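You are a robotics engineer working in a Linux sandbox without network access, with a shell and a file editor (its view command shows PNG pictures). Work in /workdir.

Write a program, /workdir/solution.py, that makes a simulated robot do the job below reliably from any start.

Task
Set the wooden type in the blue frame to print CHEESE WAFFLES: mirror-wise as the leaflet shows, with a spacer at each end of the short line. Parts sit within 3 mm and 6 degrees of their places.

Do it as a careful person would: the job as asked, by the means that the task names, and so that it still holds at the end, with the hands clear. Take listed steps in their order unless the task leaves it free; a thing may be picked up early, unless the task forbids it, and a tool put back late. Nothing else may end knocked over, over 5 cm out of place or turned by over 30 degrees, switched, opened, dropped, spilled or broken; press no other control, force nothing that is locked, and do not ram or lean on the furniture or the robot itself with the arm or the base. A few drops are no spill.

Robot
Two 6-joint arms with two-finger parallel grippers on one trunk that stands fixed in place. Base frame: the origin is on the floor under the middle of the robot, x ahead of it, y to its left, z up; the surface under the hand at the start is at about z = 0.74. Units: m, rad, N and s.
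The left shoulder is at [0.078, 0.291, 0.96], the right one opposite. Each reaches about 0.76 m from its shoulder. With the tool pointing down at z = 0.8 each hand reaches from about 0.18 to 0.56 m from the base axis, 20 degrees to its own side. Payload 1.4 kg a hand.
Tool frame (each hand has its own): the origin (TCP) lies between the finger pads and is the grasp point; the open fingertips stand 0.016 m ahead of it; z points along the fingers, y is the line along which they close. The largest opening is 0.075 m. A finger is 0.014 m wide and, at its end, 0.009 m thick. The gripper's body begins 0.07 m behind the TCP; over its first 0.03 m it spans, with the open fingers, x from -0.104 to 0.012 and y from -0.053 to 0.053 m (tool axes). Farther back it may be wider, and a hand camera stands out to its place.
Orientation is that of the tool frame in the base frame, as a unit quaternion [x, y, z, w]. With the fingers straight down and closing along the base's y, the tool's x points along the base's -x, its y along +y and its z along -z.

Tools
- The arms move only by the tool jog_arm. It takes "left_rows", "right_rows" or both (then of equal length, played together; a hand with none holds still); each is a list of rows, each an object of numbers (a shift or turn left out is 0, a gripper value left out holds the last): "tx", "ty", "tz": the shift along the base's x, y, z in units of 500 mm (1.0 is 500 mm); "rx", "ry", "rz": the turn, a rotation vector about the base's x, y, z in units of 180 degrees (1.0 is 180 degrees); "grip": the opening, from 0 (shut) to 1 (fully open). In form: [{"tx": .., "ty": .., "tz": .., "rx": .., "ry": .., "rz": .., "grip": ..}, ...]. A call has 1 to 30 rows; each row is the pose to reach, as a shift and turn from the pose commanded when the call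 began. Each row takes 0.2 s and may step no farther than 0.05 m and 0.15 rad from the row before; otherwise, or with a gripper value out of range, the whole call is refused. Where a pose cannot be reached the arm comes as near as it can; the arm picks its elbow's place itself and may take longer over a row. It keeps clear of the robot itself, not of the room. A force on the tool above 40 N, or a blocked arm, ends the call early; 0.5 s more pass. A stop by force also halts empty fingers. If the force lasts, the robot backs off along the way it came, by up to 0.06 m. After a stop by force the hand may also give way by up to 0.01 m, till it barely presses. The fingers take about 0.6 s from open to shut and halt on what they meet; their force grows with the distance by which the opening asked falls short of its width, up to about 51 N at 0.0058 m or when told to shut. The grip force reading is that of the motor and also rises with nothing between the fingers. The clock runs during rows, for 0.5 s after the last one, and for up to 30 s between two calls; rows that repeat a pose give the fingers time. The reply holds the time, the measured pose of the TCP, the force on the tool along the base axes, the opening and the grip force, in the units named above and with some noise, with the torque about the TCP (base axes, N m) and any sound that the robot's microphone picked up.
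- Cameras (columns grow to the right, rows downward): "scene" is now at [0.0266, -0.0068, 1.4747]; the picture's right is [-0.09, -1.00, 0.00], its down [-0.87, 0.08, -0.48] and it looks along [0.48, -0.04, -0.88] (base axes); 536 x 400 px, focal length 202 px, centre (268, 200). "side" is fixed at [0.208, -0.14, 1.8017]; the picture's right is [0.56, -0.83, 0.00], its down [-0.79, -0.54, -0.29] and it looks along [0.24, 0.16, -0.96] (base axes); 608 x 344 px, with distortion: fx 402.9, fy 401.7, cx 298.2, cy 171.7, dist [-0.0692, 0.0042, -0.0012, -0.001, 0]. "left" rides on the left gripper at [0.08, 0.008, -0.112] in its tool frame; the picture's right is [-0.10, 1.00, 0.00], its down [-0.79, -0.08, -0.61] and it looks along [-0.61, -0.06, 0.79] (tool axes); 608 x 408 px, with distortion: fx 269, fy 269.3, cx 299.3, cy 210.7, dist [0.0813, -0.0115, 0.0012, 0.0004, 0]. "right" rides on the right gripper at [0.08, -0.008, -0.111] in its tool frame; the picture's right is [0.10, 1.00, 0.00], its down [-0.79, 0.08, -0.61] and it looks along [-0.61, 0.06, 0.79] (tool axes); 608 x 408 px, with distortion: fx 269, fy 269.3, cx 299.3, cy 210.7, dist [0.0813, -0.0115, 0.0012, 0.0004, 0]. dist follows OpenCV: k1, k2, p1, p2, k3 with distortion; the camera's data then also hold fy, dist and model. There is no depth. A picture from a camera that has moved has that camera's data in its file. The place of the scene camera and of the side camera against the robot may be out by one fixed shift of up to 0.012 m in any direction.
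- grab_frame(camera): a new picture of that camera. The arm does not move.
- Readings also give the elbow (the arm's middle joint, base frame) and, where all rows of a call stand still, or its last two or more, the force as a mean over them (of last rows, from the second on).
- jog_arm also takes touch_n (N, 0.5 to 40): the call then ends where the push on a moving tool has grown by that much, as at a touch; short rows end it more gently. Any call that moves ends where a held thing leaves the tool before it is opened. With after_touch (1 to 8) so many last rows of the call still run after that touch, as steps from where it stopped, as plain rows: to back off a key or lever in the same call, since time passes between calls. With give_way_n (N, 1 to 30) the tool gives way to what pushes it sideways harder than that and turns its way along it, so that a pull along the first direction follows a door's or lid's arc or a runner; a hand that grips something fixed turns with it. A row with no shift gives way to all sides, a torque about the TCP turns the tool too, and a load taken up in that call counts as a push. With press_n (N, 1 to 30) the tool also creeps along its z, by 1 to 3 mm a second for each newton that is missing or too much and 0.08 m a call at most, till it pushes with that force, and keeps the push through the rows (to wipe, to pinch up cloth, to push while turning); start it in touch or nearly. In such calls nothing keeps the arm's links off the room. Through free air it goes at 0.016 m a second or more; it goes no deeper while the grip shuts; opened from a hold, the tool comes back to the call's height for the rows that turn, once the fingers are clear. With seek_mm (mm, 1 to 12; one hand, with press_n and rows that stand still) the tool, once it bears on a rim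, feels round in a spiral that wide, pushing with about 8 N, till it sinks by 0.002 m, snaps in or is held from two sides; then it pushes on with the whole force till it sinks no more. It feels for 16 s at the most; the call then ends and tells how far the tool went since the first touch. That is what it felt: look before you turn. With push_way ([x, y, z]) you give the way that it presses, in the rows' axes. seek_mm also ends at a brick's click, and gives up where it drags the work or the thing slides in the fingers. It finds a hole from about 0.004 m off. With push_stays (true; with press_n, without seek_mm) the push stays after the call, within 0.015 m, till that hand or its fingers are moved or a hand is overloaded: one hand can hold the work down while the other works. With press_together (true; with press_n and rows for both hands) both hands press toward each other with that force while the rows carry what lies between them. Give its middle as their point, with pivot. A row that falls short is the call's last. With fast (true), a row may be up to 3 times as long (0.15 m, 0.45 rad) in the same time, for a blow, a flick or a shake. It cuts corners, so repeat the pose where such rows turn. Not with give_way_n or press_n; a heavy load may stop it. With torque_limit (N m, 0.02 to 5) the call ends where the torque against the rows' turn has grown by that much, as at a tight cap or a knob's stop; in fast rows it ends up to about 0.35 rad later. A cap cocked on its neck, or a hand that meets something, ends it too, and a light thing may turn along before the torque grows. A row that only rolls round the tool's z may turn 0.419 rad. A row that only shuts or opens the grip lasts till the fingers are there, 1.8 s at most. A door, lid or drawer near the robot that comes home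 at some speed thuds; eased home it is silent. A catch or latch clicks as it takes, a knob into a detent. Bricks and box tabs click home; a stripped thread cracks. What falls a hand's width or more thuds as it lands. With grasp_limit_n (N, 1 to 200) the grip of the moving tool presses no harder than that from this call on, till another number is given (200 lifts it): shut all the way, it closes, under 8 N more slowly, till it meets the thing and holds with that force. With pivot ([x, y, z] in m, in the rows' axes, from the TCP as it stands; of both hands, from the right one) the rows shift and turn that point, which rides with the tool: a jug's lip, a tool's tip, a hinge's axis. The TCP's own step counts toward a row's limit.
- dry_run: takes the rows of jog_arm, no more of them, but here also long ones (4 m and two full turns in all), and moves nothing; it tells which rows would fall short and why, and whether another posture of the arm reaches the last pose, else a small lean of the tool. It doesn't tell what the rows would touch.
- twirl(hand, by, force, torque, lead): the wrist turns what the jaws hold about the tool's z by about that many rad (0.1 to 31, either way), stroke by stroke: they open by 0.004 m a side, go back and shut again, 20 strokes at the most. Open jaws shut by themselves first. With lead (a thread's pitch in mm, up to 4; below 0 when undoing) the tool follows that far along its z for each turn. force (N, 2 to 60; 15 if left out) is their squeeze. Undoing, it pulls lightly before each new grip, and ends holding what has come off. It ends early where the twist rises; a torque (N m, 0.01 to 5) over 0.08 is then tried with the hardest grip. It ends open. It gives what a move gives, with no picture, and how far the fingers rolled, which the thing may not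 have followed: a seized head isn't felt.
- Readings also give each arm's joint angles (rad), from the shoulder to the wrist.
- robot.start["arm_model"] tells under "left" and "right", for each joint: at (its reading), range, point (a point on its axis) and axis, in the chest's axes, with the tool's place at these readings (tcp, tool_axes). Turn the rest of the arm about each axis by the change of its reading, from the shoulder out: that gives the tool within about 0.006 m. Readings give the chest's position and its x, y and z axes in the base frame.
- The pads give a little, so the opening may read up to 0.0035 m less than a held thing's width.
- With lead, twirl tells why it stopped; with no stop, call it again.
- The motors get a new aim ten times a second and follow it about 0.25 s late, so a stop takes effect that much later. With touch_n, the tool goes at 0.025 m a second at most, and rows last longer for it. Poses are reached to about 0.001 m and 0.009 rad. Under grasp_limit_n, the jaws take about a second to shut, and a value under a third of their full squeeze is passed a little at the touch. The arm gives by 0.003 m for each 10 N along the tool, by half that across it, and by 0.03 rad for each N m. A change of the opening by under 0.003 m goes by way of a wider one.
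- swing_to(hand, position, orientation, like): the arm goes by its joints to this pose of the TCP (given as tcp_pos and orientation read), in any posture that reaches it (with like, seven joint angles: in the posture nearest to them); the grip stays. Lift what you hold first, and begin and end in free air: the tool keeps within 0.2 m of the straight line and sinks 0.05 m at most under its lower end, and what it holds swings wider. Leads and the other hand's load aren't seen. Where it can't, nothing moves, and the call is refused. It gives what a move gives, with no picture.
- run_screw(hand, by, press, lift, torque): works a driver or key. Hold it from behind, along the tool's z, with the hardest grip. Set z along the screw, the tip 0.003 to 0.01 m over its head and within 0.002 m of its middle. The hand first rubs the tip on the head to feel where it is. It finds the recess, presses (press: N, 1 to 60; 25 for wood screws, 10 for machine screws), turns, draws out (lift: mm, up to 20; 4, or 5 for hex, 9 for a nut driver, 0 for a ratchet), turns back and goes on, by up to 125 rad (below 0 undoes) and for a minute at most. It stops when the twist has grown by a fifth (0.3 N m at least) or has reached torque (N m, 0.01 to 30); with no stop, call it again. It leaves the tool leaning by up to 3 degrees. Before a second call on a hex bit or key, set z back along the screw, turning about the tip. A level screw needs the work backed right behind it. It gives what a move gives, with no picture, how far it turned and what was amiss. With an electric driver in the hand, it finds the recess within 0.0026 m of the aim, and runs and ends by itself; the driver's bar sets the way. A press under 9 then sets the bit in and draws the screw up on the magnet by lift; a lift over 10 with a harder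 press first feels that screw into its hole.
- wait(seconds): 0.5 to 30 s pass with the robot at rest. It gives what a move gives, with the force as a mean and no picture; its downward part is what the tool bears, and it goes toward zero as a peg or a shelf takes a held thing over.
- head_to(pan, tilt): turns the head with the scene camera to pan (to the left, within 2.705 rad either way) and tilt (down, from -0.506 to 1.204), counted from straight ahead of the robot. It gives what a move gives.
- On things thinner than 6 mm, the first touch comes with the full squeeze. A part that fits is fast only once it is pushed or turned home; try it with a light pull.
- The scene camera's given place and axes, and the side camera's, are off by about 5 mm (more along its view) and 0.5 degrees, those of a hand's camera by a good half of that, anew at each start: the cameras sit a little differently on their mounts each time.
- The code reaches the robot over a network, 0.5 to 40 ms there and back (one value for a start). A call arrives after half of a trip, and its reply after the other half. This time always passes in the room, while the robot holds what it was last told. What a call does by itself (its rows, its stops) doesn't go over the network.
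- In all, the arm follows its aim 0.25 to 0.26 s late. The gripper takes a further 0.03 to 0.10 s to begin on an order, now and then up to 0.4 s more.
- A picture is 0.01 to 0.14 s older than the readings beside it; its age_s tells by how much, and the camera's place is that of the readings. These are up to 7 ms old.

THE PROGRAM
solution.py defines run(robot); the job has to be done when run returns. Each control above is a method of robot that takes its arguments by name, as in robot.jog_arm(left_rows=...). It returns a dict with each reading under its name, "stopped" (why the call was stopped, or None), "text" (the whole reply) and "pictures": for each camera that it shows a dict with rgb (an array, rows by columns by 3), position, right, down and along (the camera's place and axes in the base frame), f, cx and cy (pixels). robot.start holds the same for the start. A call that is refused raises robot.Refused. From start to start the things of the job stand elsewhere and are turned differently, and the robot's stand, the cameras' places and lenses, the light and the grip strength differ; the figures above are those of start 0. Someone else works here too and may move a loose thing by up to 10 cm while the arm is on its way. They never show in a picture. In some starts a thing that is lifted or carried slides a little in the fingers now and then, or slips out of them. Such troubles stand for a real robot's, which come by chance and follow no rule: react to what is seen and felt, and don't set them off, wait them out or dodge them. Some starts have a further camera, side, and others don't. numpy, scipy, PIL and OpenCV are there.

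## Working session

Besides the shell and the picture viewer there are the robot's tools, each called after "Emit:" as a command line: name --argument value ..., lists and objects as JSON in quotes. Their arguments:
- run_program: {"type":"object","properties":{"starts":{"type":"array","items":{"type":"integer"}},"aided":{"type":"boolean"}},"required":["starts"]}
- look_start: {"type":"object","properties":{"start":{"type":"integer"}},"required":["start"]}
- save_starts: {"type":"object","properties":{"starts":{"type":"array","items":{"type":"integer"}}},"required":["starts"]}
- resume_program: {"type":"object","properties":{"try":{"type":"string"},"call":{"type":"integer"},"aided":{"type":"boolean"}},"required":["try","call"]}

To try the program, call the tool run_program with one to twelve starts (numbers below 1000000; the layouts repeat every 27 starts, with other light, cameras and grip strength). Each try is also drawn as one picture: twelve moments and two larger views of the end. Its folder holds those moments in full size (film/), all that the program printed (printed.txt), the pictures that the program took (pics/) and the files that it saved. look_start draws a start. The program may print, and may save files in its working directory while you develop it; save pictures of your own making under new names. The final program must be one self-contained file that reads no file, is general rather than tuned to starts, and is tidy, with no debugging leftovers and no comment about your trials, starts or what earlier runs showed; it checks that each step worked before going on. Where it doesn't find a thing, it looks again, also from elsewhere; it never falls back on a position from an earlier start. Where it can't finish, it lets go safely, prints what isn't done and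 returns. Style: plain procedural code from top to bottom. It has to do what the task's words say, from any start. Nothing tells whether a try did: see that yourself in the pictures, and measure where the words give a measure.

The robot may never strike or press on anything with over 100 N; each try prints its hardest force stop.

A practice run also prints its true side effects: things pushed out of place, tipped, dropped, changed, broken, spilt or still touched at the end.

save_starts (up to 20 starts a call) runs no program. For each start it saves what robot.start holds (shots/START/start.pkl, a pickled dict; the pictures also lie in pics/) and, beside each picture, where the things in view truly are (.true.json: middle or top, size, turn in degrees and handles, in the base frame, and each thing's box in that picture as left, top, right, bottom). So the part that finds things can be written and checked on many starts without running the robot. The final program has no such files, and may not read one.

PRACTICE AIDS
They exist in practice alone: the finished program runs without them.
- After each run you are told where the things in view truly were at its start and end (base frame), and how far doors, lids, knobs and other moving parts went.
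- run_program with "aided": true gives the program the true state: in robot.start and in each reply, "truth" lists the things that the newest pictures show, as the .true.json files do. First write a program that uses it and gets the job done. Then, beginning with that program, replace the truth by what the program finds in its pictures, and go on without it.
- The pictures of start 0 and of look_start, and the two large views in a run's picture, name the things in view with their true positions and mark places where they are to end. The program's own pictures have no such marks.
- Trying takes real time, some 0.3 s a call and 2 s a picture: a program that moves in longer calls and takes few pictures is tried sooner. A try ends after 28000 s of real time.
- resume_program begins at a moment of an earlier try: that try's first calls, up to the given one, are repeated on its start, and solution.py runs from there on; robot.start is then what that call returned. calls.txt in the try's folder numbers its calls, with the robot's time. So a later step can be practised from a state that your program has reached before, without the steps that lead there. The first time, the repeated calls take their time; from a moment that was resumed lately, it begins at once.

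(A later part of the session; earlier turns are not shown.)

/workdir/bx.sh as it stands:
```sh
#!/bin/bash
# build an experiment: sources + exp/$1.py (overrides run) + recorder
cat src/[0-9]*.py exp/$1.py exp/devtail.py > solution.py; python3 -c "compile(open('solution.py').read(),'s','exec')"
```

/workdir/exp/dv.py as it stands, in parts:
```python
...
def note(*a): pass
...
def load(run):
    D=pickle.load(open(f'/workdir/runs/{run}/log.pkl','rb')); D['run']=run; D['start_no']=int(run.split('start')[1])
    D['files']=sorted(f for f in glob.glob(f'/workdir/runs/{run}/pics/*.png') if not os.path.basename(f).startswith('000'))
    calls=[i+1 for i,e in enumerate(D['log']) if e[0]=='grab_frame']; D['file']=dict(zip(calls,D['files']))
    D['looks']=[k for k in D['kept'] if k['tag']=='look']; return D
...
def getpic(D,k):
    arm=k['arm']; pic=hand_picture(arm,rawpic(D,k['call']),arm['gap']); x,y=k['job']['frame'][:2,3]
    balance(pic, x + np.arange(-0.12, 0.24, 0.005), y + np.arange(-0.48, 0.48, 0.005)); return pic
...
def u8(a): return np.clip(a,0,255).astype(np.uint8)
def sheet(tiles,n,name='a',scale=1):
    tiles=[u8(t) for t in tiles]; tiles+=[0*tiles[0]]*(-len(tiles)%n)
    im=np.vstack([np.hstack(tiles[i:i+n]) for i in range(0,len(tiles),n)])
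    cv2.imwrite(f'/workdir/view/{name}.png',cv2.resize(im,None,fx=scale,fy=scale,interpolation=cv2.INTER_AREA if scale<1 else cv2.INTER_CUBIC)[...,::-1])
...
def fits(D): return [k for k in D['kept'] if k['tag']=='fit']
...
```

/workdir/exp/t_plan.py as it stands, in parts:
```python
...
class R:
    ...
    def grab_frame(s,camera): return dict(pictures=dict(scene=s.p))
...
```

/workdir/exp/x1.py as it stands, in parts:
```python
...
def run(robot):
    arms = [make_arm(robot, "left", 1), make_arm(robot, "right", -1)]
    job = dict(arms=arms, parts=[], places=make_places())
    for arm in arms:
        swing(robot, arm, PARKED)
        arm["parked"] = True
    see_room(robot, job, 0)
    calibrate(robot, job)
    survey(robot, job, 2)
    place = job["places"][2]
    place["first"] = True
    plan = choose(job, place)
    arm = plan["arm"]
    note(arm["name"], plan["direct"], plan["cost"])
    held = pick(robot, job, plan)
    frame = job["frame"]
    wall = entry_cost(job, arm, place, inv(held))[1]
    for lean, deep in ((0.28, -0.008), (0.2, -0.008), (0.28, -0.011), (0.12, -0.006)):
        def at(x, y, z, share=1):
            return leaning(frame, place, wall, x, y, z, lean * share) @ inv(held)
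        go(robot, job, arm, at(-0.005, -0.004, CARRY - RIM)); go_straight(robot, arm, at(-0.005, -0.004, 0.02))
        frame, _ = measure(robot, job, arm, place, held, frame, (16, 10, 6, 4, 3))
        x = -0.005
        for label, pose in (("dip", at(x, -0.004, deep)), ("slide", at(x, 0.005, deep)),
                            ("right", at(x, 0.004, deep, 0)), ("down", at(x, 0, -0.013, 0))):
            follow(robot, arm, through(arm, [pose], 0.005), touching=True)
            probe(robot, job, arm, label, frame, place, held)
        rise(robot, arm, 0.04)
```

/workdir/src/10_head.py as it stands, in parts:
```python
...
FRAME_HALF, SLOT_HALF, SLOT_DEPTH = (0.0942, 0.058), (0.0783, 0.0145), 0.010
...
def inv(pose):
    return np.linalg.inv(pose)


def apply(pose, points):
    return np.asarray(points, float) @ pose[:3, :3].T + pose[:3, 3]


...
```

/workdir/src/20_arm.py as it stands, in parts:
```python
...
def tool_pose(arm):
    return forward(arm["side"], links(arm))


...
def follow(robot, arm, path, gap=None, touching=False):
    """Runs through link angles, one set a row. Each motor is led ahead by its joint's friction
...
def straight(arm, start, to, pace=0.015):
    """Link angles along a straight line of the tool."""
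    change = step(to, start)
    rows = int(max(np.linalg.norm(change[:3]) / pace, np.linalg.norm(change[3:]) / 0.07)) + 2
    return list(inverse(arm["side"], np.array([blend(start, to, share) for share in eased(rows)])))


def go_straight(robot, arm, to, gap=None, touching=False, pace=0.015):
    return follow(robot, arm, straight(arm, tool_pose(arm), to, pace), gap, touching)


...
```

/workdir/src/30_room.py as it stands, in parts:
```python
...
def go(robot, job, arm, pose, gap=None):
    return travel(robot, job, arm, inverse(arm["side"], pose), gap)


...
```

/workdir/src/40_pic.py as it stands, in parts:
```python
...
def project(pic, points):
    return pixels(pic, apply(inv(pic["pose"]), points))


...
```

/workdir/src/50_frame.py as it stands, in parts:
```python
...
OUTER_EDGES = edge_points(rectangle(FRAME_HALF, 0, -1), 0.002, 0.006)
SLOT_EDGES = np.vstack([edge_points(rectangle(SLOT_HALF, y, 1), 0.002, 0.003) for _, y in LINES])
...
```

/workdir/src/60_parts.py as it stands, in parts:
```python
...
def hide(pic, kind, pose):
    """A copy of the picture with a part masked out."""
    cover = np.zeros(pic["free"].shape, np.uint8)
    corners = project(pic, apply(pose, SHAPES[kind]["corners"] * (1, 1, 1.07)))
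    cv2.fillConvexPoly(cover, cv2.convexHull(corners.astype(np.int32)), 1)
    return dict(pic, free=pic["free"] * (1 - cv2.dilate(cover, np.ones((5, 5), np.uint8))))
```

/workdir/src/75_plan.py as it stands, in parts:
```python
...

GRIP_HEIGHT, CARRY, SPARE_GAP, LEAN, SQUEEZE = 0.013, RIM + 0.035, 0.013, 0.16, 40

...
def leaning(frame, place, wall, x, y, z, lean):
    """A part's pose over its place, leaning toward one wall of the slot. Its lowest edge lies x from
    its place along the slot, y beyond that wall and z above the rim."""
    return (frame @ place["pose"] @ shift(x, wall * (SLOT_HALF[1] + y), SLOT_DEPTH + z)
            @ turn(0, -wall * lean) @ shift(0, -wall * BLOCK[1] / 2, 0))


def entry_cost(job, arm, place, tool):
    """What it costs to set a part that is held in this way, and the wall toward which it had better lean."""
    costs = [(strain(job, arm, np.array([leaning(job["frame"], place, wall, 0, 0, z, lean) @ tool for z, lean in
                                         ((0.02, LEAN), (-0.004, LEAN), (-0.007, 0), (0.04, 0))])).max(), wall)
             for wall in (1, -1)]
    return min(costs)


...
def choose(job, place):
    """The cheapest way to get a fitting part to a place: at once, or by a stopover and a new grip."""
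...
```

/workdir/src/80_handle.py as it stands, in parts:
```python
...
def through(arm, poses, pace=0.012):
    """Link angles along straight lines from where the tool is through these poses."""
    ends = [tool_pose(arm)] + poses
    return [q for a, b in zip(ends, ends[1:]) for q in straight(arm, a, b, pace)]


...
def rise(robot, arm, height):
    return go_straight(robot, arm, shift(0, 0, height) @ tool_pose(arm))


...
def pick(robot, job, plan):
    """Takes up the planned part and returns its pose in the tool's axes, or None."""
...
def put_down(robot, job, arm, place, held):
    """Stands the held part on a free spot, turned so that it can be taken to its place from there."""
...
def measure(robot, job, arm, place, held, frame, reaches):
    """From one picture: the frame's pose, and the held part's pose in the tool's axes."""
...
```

```bash
cd /workdir; python3 - <<'E'
s=open('exp/x1.py').read()
a=s.index('    place = job["places"][2]')
s=s[:a]+'''    for arm in arms:
        place = dict(job["places"][3 if arm["side"] > 0 else 10], first=True)
        plans = [(choose(dict(job, arms=[arm]), dict(place, kind=k)), k) for k in "EFASHCLW"]
        plan, place["kind"] = min([p for p in plans if p[0] and p[0]["direct"]], key=lambda p: p[0]["cost"], default=(None, None))
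        if plan is None: continue
        held = pick(robot, job, plan)
        if held is None: continue
        note("ARM", arm["name"], plan["cost"])
        frame = job["frame"]
        wall = entry_cost(job, arm, place, inv(held))[1]
        for lean, lift, push in ((0.28, 0.0015, 0.005), (0.2, 0.0015, 0.005), (0.28, 0.003, 0.005), (0.28, 0.0015, 0.009)) * 2:
            def at(x, y, z, share=1):
                return leaning(frame, place, wall, x, y, z, lean * share) @ inv(held)
            def edge():
                e = apply(inv(frame @ place["pose"]) @ tool_pose(arm) @ held, (0, wall * 0.014, 0))
                return np.array([e[0], wall * e[1] - 0.0145, e[2] - SLOT_DEPTH])
            def move(*poses):
                follow(robot, arm, through(arm, list(poses), 0.004), touching=True)
                stages.append(edge())
            go(robot, job, arm, at(-0.005, -0.004, 0.03)); go_straight(robot, arm, at(-0.005, -0.004, 0.02))
            seen, _ = measure(robot, job, arm, place, held, frame, (16, 10, 6, 4, 3))
            frame = frame if seen is None else seen
            x, stages = -0.005, []
            move(at(x, -0.003, 0.012), at(x, -0.003, -0.011))
            z = stages[-1][2] + lift
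            move(at(x, push, z))
            move(at(x, push - 0.001, z, 0))
            move(at(x, 0.001, -0.012, 0))
            r = robot.grab_frame(camera=arm["name"])
            t = min([t for t in r["truth"] if "frame" not in t["name"]], key=lambda t: np.linalg.norm(np.array(t["centre"]) - (tool_pose(arm) @ held)[:3, 3]))
            note("T", lean, lift, push, "|", " | ".join(" ".join(f"{v * 1e3:4.1f}" for v in s) for s in stages), "| true z", round((t["centre"][2] - 0.764) * 1e3))
            rise(robot, arm, 0.04)
        put_down(robot, job, arm, place, held)
'''
open('exp/x1.py','w').write(s)
E
sed -i 's/0.013, RIM + 0.035, 0.013, 0.16, 40/0.013, RIM + 0.035, 0.013, 0.28, 40/' src/75_plan.py; ./bx.sh x1
cd exp; cat > t3.py <<'E'
from dv import *
tiles=[]
for run,call in (('012_start8',372),('012_start0',None),('012_start17',None)):
    D=load(run); k=[k for k in fits(D) if k['stage']=='held'][-1]; pic=getpic(D,k)
    p=hide(pic,k['kind'],k['guess'])
    for pl in k['job']['places']:
        if pl['filled']: p=hide(p,pl['kind'],k['frame']@pl['pose'])
    im=u8(pic['rgb']*(.6+.4*p['free'][...,None]))
    for u in project(pic,apply(k['frame'],np.r_[OUTER_EDGES,SLOT_EDGES][:,:3])): cv2.circle(im,tuple(np.round(u).astype(int)),0,(255,255,0))
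    tiles.append(im[:320,60:560])
sheet(tiles,3)
E
python3 t3.py
```

```text
(no output)
```

View /workdir/view/a.png

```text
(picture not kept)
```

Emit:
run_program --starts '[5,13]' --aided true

```text
start 5: the program ran to its end; ended at 372 s after 237 calls; force stops 0; side effects: none; picture: runs/013_start5/film.png
truly, at the start (base frame, m): type frame middle [0.317, 0.001, 0.751], turned -55.0 degrees; letter c block middle [0.497, -0.07, 0.752], turned 66.0 degrees; letter h block middle [0.505, -0.156, 0.752], turned 1.0 degrees; letter e block middle [0.494, 0.088, 0.752], turned -8.0 degrees; letter e block middle [0.217, -0.256, 0.752], turned -97.0 degrees; letter s block middle [0.314, -0.261, 0.757], turned -168.0 degrees; letter e block middle [0.469, 0.029, 0.752], turned -174.0 degrees; letter w block middle [0.212, 0.205, 0.752], turned 10.0 degrees; letter a block middle [0.477, 0.216, 0.752], turned 85.0 degrees; letter f block middle [0.401, -0.262, 0.757], turned -142.0 degrees; letter f block middle [0.356, 0.389, 0.752], turned -66.0 degrees; letter l block middle [0.353, -0.175, 0.757], turned -68.0 degrees; letter e block middle [0.248, 0.364, 0.752], turned 157.0 degrees; letter s block middle [0.523, -0.289, 0.752], turned -152.0 degrees; metal spacer middle [0.279, -0.19, 0.755], turned 35.0 degrees; metal spacer middle [0.512, 0.361, 0.75], turned 129.0 degrees
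truly, at the end (base frame, m): type frame middle [0.317, 0.001, 0.751], turned -55.0 degrees; letter c block middle [0.497, -0.07, 0.752], turned 66.0 degrees; letter h block middle [0.505, -0.156, 0.752], turned 1.0 degrees; letter e block middle [0.494, 0.088, 0.752], turned -8.0 degrees; letter e block middle [0.217, -0.256, 0.752], turned -97.0 degrees; letter s block middle [0.314, -0.261, 0.757], turned -168.0 degrees; letter e block middle [0.469, 0.029, 0.752], turned -174.0 degrees; letter w block middle [0.212, 0.205, 0.752], turned 10.0 degrees; letter a block middle [0.477, 0.216, 0.752], turned 85.0 degrees; letter f block middle [0.254, -0.092, 0.752], turned -104.0 degrees; letter f block middle [0.402, 0.06, 0.752], turned 16.0 degrees; letter l block middle [0.353, -0.175, 0.757], turned -68.0 degrees; letter e block middle [0.248, 0.364, 0.752], turned 157.0 degrees; letter s block middle [0.523, -0.289, 0.752], turned -152.0 degrees; metal spacer middle [0.279, -0.19, 0.755], turned 35.0 degrees; metal spacer middle [0.512, 0.361, 0.75], turned 129.0 degrees

start 13: the program ran to its end; ended at 398 s after 243 calls; force stops 0; side effects: none; picture: runs/013_start13/film.png
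truly, at the start (base frame, m): type frame middle [0.438, 0.039, 0.751], turned -91.0 degrees; letter c block middle [0.599, -0.334, 0.752], turned 2.0 degrees; letter h block middle [0.605, -0.04, 0.752], turned 131.0 degrees; letter e block middle [0.441, 0.354, 0.752], turned 172.0 degrees; letter e block middle [0.396, -0.19, 0.757], turned 47.0 degrees; letter s block middle [0.488, -0.406, 0.752], turned -14.0 degrees; letter e block middle [0.337, 0.088, 0.752], turned -73.0 degrees; letter w block middle [0.562, 0.412, 0.752], turned -148.0 degrees; letter a block middle [0.426, 0.199, 0.757], turned 176.0 degrees; letter f block middle [0.606, -0.226, 0.752], turned 144.0 degrees; letter f block middle [0.342, 0.022, 0.752], turned -161.0 degrees; letter l block middle [0.543, 0.046, 0.752], turned -150.0 degrees; letter e block middle [0.322, 0.18, 0.752], turned 37.0 degrees; letter s block middle [0.611, 0.103, 0.752], turned 29.0 degrees; metal spacer middle [0.477, -0.224, 0.755], turned -47.0 degrees; metal spacer middle [0.628, 0.247, 0.75], turned 93.0 degrees
truly, at the end (base frame, m): type frame middle [0.438, 0.039, 0.751], turned -91.0 degrees; letter c block middle [0.599, -0.334, 0.752], turned 2.0 degrees; letter h block middle [0.605, -0.04, 0.752], turned 131.0 degrees; letter e block middle [0.441, 0.354, 0.752], turned 172.0 degrees; letter e block middle [0.396, -0.19, 0.757], turned 47.0 degrees; letter s block middle [0.424, -0.26, 0.757], turned -90.0 degrees; letter e block middle [0.373, -0.098, 0.752], turned 0.0 degrees; letter w block middle [0.562, 0.412, 0.752], turned -148.0 degrees; letter a block middle [0.426, 0.199, 0.757], turned 176.0 degrees; letter f block middle [0.606, -0.226, 0.752], turned 144.0 degrees; letter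 f block middle [0.342, 0.022, 0.752], turned -161.0 degrees; letter l block middle [0.543, 0.046, 0.752], turned -150.0 degrees; letter e block middle [0.322, 0.18, 0.752], turned 37.0 degrees; letter s block middle [0.611, 0.103, 0.752], turned 29.0 degrees; metal spacer middle [0.477, -0.224, 0.755], turned -47.0 degrees; metal spacer middle [0.628, 0.247, 0.75], turned 93.0 degrees
```

```bash
cd /workdir; grep -hE "\] (T|ARM|STOP)" runs/013_start*/notes.txt | cut -d']' -f2
```

```text
 ARM left 0.098
 T 0.28 0.0015 0.005 | -4.2 -2.3 -9.4 | -3.8 -2.1 -8.2 | -0.6  0.3 -3.8 | -1.9 -0.8 -8.7 | true z 3
 T 0.2 0.0015 0.005 | -6.9 -1.6 -9.1 | -5.1 -1.0 -8.4 | -0.5  0.3 -3.0 | -2.6 -0.3 -7.9 | true z 4
 T 0.28 0.003 0.005 | -4.1 -3.9 -9.3 | -2.6  0.0 -4.2 | -0.5  0.2 -3.0 | -2.8 -1.1 -7.3 | true z 4
 T 0.28 0.0015 0.009 | -4.2 -2.5 -8.5 | -4.3  0.1 -3.5 |  0.7  1.2 -3.9 | -2.0  0.5 -10.4 | true z 1
 T 0.28 0.0015 0.005 | -4.5 -2.3 -8.3 | -4.3 -1.2 -3.6 | -0.4 -0.3 -1.7 | -4.7 -0.9 -8.5 | true z 2
 T 0.2 0.0015 0.005 | -3.4 -2.3 -8.5 | -2.5 -1.7 -4.2 |  0.5 -1.3 -2.1 | -3.9 -1.2 -8.3 | true z 3
 T 0.28 0.003 0.005 | -2.5 -2.6 -8.7 | -3.1 -0.4 -1.4 | -1.8  1.4 -2.8 | -5.1 -0.2 -10.0 | true z 2
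 T 0.28 0.0015 0.009 | -4.0 -3.3 -8.8 | -5.1 -0.6 -3.1 | -0.3  0.1 -2.9 | -0.1  0.5 -2.5 | true z 10
 ARM right 0.0
 T 0.28 0.0015 0.005 | -2.4 -2.0 -8.1 | -2.3 -2.1 -6.2 | -5.5 -4.8 -1.5 | -5.9 -3.6 -1.8 | true z 9
 T 0.2 0.0015 0.005 | -4.2 -2.2 -5.3 | -5.3 -0.9 -3.4 | -6.0 -0.4 -1.1 | -5.9  0.8 -10.8 | true z 0
 T 0.28 0.003 0.005 | -2.7 -2.4 -8.0 | -6.4 -1.3 -4.1 | -6.5 -2.4 -0.9 | -7.5 -2.6 -1.2 | true z 9
 T 0.28 0.0015 0.009 | -4.3 -3.5 -7.6 | -7.2 -0.6 -4.1 | -5.7  0.5 -2.0 | -3.2  0.5 -10.3 | true z 0
 T 0.28 0.0015 0.005 | -7.3 -2.4 -7.6 | -5.7 -1.6 -3.5 | -5.8 -3.1 -1.8 | -7.3 -2.8 -1.9 | true z 9
 T 0.2 0.0015 0.005 | -7.6 -3.1 -5.2 | -6.6 -0.5 -2.0 | -6.1 -2.4 -0.6 | -7.0 -2.9 -1.0 | true z 9
 T 0.28 0.003 0.005 | -6.0 -2.2 -6.9 | -6.1  0.3 -1.1 | -5.9 -1.7 -1.1 | -7.0 -1.9 -0.7 | true z 9
 T 0.28 0.0015 0.009 | -5.2 -3.4 -7.5 | -8.7  0.2 -1.4 | -5.5  1.2 -2.4 | -3.3  0.7 -10.9 | true z 0
 ARM left 0.0
 T 0.28 0.0015 0.005 | -3.0 -2.2 -7.2 | -5.2 -1.6 -6.5 | -1.8  0.7 -3.1 | -3.0  0.5 -10.1 | true z 1
 T 0.2 0.0015 0.005 | -6.6 -2.7 -5.9 | -3.5  0.7 -2.0 | -3.6  1.4 -2.6 | -4.9  1.0 -10.1 | true z 1
 T 0.28 0.003 0.005 | -4.4 -2.5 -6.3 | -4.4 -0.2 -2.2 | -3.8  0.2 -2.7 | -4.2  0.0 -9.2 | true z 1
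 T 0.28 0.0015 0.009 | -6.5 -2.5 -6.8 | -5.5 -0.3 -1.9 | -4.1  0.6 -3.4 | -1.5  0.7 -9.6 | true z 1
 T 0.28 0.0015 0.005 | -6.0 -2.5 -7.1 | -5.4 -0.2 -4.0 | -3.2  0.6 -3.3 | -5.1  0.6 -10.0 | true z 1
 T 0.2 0.0015 0.005 | -4.2 -1.9 -7.6 | -6.8 -1.0 -7.4 | -4.6  0.3 -4.5 | -4.3  0.3 -9.4 | true z 1
 T 0.28 0.003 0.005 | -4.9 -2.5 -7.8 | -6.9  0.3 -5.9 | -4.0  1.4 -3.0 | -3.8  1.6 -10.5 | true z 1
 T 0.28 0.0015 0.009 | -4.3 -3.3 -6.8 | -4.3  0.4 -4.7 | -3.4  1.5 -3.2 | -3.5  1.4 -9.5 | true z 1
 ARM right 0.0
 T 0.28 0.0015 0.005 | -7.0 -3.5 -9.6 | -6.3 -1.9 -5.3 | -5.7 -7.1 -2.3 | -6.2 -8.3 -2.2 | true z 9
 T 0.2 0.0015 0.005 | -5.7 -2.5 -9.1 | -7.8 -1.6 -6.8 | -6.9 -4.9 -1.8 | -7.1 -5.7 -2.0 | true z 9
 T 0.28 0.003 0.005 | -4.7 -3.1 -9.7 | -6.0 -0.8 -4.2 | -5.9 -6.3 -1.9 | -6.2 -6.2 -1.9 | true z 9
 T 0.28 0.0015 0.009 | -3.4 -3.0 -9.6 | -6.0 -1.2 -4.0 | -4.6 -1.4 -2.6 | -6.4 -0.6 -9.9 | true z 1
 T 0.28 0.0015 0.005 | -5.1 -2.3 -9.8 | -5.4 -0.6 -5.2 | -5.5 -8.2 -2.5 | -6.3 -7.7 -2.4 | true z 9
 T 0.2 0.0015 0.005 | -5.9 -1.0 -8.7 | -6.5 -0.4 -4.5 | -3.7 -4.0 -2.9 | -4.2 -4.4 -2.7 | true z 9
 T 0.28 0.003 0.005 | -5.7 -2.2 -10.5 | -4.7  0.5 -4.1 | -4.1 -5.2 -2.7 | -5.0 -5.3 -2.5 | true z 9
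 T 0.28 0.0015 0.009 | -4.3 -3.2 -9.7 | -6.2 -0.2 -4.4 | -5.6 -4.7 -1.9 | -5.8 -4.4 -1.7 | true z 9
```

```bash
cd /workdir; python3 - <<'E'
s=open('src/20_arm.py').read()
s=s.replace("np.linalg.norm(change[3:]) / 0.07)) + 2","np.linalg.norm(change[3:]) / (4.5 * pace))) + 2")
open('src/20_arm.py','w').write(s)
s=open('exp/x1.py').read()
s=s.replace("((0.28, 0.0015, 0.005), (0.2, 0.0015, 0.005), (0.28, 0.003, 0.005), (0.28, 0.0015, 0.009))","((0.28, 0.0, 0.006), (0.2, 0.0, 0.006), (0.28, -0.002, 0.010), (0.2, -0.001, 0.010))")
s=s.replace("move(at(x, push - 0.001, z, 0))","move(at(x, push, z, 0))").replace("move(at(x, 0.001, -0.012, 0))","move(at(x, 0.002, -0.017, 0))")
open('exp/x1.py','w').write(s)
E
./bx.sh x1
```

```text
(no output)
```

Emit:
run_program --starts '[5,13]' --aided true

```text
start 5: the program ran to its end; ended at 414 s after 241 calls; force stops 0; side effects: none; picture: runs/014_start5/film.png
truly, at the start (base frame, m): type frame middle [0.317, 0.001, 0.751], turned -55.0 degrees; letter c block middle [0.497, -0.07, 0.752], turned 66.0 degrees; letter h block middle [0.505, -0.156, 0.752], turned 1.0 degrees; letter e block middle [0.494, 0.088, 0.752], turned -8.0 degrees; letter e block middle [0.217, -0.256, 0.752], turned -97.0 degrees; letter s block middle [0.314, -0.261, 0.757], turned -168.0 degrees; letter e block middle [0.469, 0.029, 0.752], turned -174.0 degrees; letter w block middle [0.212, 0.205, 0.752], turned 10.0 degrees; letter a block middle [0.477, 0.216, 0.752], turned 85.0 degrees; letter f block middle [0.401, -0.262, 0.757], turned -142.0 degrees; letter f block middle [0.356, 0.389, 0.752], turned -66.0 degrees; letter l block middle [0.353, -0.175, 0.757], turned -68.0 degrees; letter e block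 middle [0.248, 0.364, 0.752], turned 157.0 degrees; letter s block middle [0.523, -0.289, 0.752], turned -152.0 degrees; metal spacer middle [0.279, -0.19, 0.755], turned 35.0 degrees; metal spacer middle [0.512, 0.361, 0.75], turned 129.0 degrees
truly, at the end (base frame, m): type frame middle [0.317, 0.001, 0.751], turned -55.0 degrees; letter c block middle [0.497, -0.07, 0.752], turned 66.0 degrees; letter h block middle [0.505, -0.156, 0.752], turned 1.0 degrees; letter e block middle [0.494, 0.088, 0.752], turned -8.0 degrees; letter e block middle [0.217, -0.256, 0.752], turned -97.0 degrees; letter s block middle [0.314, -0.261, 0.757], turned -168.0 degrees; letter e block middle [0.469, 0.029, 0.752], turned -174.0 degrees; letter w block middle [0.212, 0.205, 0.752], turned 10.0 degrees; letter a block middle [0.477, 0.216, 0.752], turned 85.0 degrees; letter f block middle [0.25, -0.093, 0.752], turned -104.0 degrees; letter f block middle [0.4, 0.062, 0.752], turned -1.0 degrees; letter l block middle [0.353, -0.175, 0.757], turned -68.0 degrees; letter e block middle [0.248, 0.364, 0.752], turned 157.0 degrees; letter s block middle [0.523, -0.289, 0.752], turned -152.0 degrees; metal spacer middle [0.279, -0.19, 0.755], turned 35.0 degrees; metal spacer middle [0.512, 0.361, 0.75], turned 129.0 degrees

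start 13: the program ran to its end; ended at 299 s after 163 calls; force stops 0; side effects: none; picture: runs/014_start13/film.png
truly, at the start (base frame, m): type frame middle [0.438, 0.039, 0.751], turned -91.0 degrees; letter c block middle [0.599, -0.334, 0.752], turned 2.0 degrees; letter h block middle [0.605, -0.04, 0.752], turned 131.0 degrees; letter e block middle [0.441, 0.354, 0.752], turned 172.0 degrees; letter e block middle [0.396, -0.19, 0.757], turned 47.0 degrees; letter s block middle [0.488, -0.406, 0.752], turned -14.0 degrees; letter e block middle [0.337, 0.088, 0.752], turned -73.0 degrees; letter w block middle [0.562, 0.412, 0.752], turned -148.0 degrees; letter a block middle [0.426, 0.199, 0.757], turned 176.0 degrees; letter f block middle [0.606, -0.226, 0.752], turned 144.0 degrees; letter f block middle [0.342, 0.022, 0.752], turned -161.0 degrees; letter l block middle [0.543, 0.046, 0.752], turned -150.0 degrees; letter e block middle [0.322, 0.18, 0.752], turned 37.0 degrees; letter s block middle [0.611, 0.103, 0.752], turned 29.0 degrees; metal spacer middle [0.477, -0.224, 0.755], turned -47.0 degrees; metal spacer middle [0.628, 0.247, 0.75], turned 93.0 degrees
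truly, at the end (base frame, m): type frame middle [0.438, 0.039, 0.751], turned -91.0 degrees; letter c block middle [0.599, -0.334, 0.752], turned 2.0 degrees; letter h block middle [0.605, -0.04, 0.752], turned 131.0 degrees; letter e block middle [0.441, 0.354, 0.752], turned 172.0 degrees; letter e block middle [0.396, -0.19, 0.757], turned 47.0 degrees; letter s block middle [0.431, -0.425, 0.752], turned -12.0 degrees; letter e block middle [0.373, -0.098, 0.752], turned 15.0 degrees; letter w block middle [0.562, 0.412, 0.752], turned -148.0 degrees; letter a block middle [0.426, 0.199, 0.757], turned 176.0 degrees; letter f block middle [0.606, -0.226, 0.752], turned 144.0 degrees; letter f block middle [0.342, 0.022, 0.752], turned -161.0 degrees; letter l block middle [0.543, 0.046, 0.752], turned -150.0 degrees; letter e block middle [0.322, 0.18, 0.752], turned 37.0 degrees; letter s block middle [0.611, 0.103, 0.752], turned 29.0 degrees; metal spacer middle [0.477, -0.224, 0.755], turned -47.0 degrees; metal spacer middle [0.628, 0.247, 0.75], turned 93.0 degrees
```

```bash
cd /workdir; grep -hE "\] (T|ARM|STOP)" runs/014_start*/notes.txt | cut -d']' -f2
```

```text
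 ARM left 0.098
 T 0.28 0.0 0.006 | -5.0 -4.0 -9.5 | -5.6 -2.8 -8.8 | -1.0 -0.8 -7.4 | -1.8 -1.4 -12.2 | true z 0
 T 0.2 0.0 0.006 | -3.4 -2.1 -9.6 | -3.3 -1.1 -8.5 | -0.3  0.7 -7.6 |  0.0 -0.1 -12.6 | true z 0
 T 0.28 -0.002 0.01 | -4.3 -2.3 -9.9 | -4.1 -2.0 -8.1 | -0.1  0.6 -7.7 |  0.1 -1.1 -11.5 | true z 0
 T 0.2 -0.001 0.01 | -4.1 -2.2 -9.0 | -2.9 -1.0 -7.9 |  0.1  0.3 -6.4 | -0.5 -0.5 -12.5 | true z 0
 T 0.28 0.0 0.006 | -3.8 -2.2 -10.2 | -4.8 -1.7 -7.2 | -0.4 -0.3 -7.2 | -1.2 -0.8 -12.5 | true z 0
 T 0.2 0.0 0.006 | -3.6 -2.2 -7.6 | -4.4 -0.4 -5.0 | -0.9  0.6 -4.7 | -0.9  0.8 -12.4 | true z 0
 T 0.28 -0.002 0.01 | -3.3 -3.3 -9.3 | -4.0 -1.5 -7.2 | -0.1  0.5 -6.8 | -0.9 -0.8 -12.2 | true z 0
 T 0.2 -0.001 0.01 | -5.2 -1.7 -8.8 | -5.4 -0.9 -6.4 | -0.8  1.3 -5.8 | -0.7 -0.1 -12.3 | true z 0
 ARM left 0.0
 T 0.28 0.0 0.006 | -1.6 -3.5 -8.2 | -2.6 -0.6 -8.0 | -3.8  0.9 -7.2 |  0.6  0.8 -12.1 | true z 0
 T 0.2 0.0 0.006 | -5.5 -3.9 -7.3 | -3.9  1.0 -5.8 | -4.8  1.6 -5.7 | -4.0  0.9 -12.4 | true z 0
 T 0.28 -0.002 0.01 | -4.9 -2.4 -8.2 | -6.1 -0.5 -8.8 | -5.5  1.5 -9.2 | -5.0  0.6 -11.9 | true z 0
 T 0.2 -0.001 0.01 | -5.0 -2.0 -7.9 | -4.3 -0.4 -7.0 | -4.7  1.2 -7.3 | -4.1  0.7 -11.7 | true z 0
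 T 0.28 0.0 0.006 | -5.1 -3.5 -9.1 | -6.3 -1.8 -7.6 | -4.4  1.2 -7.3 | -3.8  0.2 -11.8 | true z 0
 T 0.2 0.0 0.006 | -4.6 -3.3 -6.4 | -4.9 -0.9 -6.0 | -4.1 -0.0 -4.2 | -3.5  0.4 -11.8 | true z 0
 T 0.28 -0.002 0.01 | -4.0 -2.3 -7.5 | -4.1 -0.7 -4.8 | -5.0  0.8 -5.9 | -4.4  0.5 -11.8 | true z 0
 T 0.2 -0.001 0.01 | -4.1 -3.9 -7.0 | -5.1  1.4 -6.7 | -3.5  1.7 -3.7 | -2.9  1.2 -12.0 | true z 0
 ARM right 0.0
 T 0.28 0.0 0.006 | -4.8 -2.9 -8.8 | -6.2 -1.8 -6.0 | -6.3 -0.4 -7.2 | -5.6 -1.5 -10.9 | true z 0
 T 0.2 0.0 0.006 | -5.7 -1.6 -9.6 | -6.9 -1.0 -6.9 | -5.6  0.1 -8.1 | -6.3 -1.0 -11.0 | true z 0
 T 0.28 -0.002 0.01 | -5.2 -3.4 -8.9 | -6.7 -1.6 -6.1 | -7.2 -0.2 -8.5 | -7.8 -1.7 -10.7 | true z 0
 T 0.2 -0.001 0.01 | -5.8 -1.7 -9.4 | -6.8 -0.2 -6.1 | -7.0  0.4 -7.3 | -6.6 -0.2 -11.8 | true z 0
 T 0.28 0.0 0.006 | -5.9 -2.8 -9.0 | -6.7 -0.7 -5.1 | -6.2  0.2 -7.7 | -6.9 -0.1 -11.5 | true z 0
 T 0.2 0.0 0.006 | -4.4 -1.3 -9.7 | -6.3 -0.4 -5.6 | -6.0  0.5 -8.8 | -5.9 -1.3 -11.3 | true z 0
 T 0.28 -0.002 0.01 | -6.7 -3.3 -8.6 | -7.7 -1.2 -5.2 | -7.6 -0.0 -8.8 | -7.0 -0.5 -11.7 | true z 0
 T 0.2 -0.001 0.01 | -4.9 -2.8 -8.7 | -8.9 -1.1 -5.8 | -7.4  0.4 -8.3 | -6.8 -1.5 -11.3 | true z 0
```

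```bash
cd /workdir; ls; ls src exp runs | head -120; wc -l src/*
```

```text
build.py
bx.sh
exp
pics
runs
shots
solution.py
src
start0
view
exp:
__pycache__
a1.py
a2.py
a3.py
a4.py
a5.py
a6.py
a7.py
close.pkl
core.py
devtail.py
dv.py
f1.py
f2.py
fit2_006_start0.pkl
fit2_006_start27.pkl
fit2_006_start54.pkl
fit2_006_start81.pkl
fit_005_start0.pkl
fit_005_start26.pkl
fit_006_start0.pkl
fit_006_start27.pkl
fit_006_start54.pkl
fit_006_start81.pkl
fr.py
fr2.py
g1.py
g2.py
g3.py
g4.py
g5.py
geo.py
k1.py
k2.py
kin.py
m1.py
m2.py
means.pkl
o1.txt
o2.txt
probe6.py
s1.py
s2.py
sm.py
t1.py
t2.py
t3.py
t_plan.py
t_room.py
truth.pkl
v1.py
v2.py
vis.py
x1.py

runs:
003_start1
004_start0
005_start0
005_start26
006_start0
006_start27
006_start54
006_start81
007_start1
007_start10
007_start12
007_start15
007_start16
007_start17
007_start22
007_start24
007_start4
007_start5
007_start8
007_start9
008_start10
008_start15
008_start22
008_start5
009_start0
009_start8
010_start8
011_start17
011_start8
012_start0
012_start17
012_start5
012_start8
013_start13
013_start5
014_start13
014_start5

src:
10_head.py
20_arm.py
30_room.py
40_pic.py
50_frame.py
60_parts.py
70_survey.py
75_plan.py
80_handle.py
90_run.py
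   97 src/10_head.py
  150 src/20_arm.py
   83 src/30_room.py
  124 src/40_pic.py
  187 src/50_frame.py
  241 src/60_parts.py
   66 src/70_survey.py
  151 src/75_plan.py
  196 src/80_handle.py
   18 src/90_run.py
 1313 total
```

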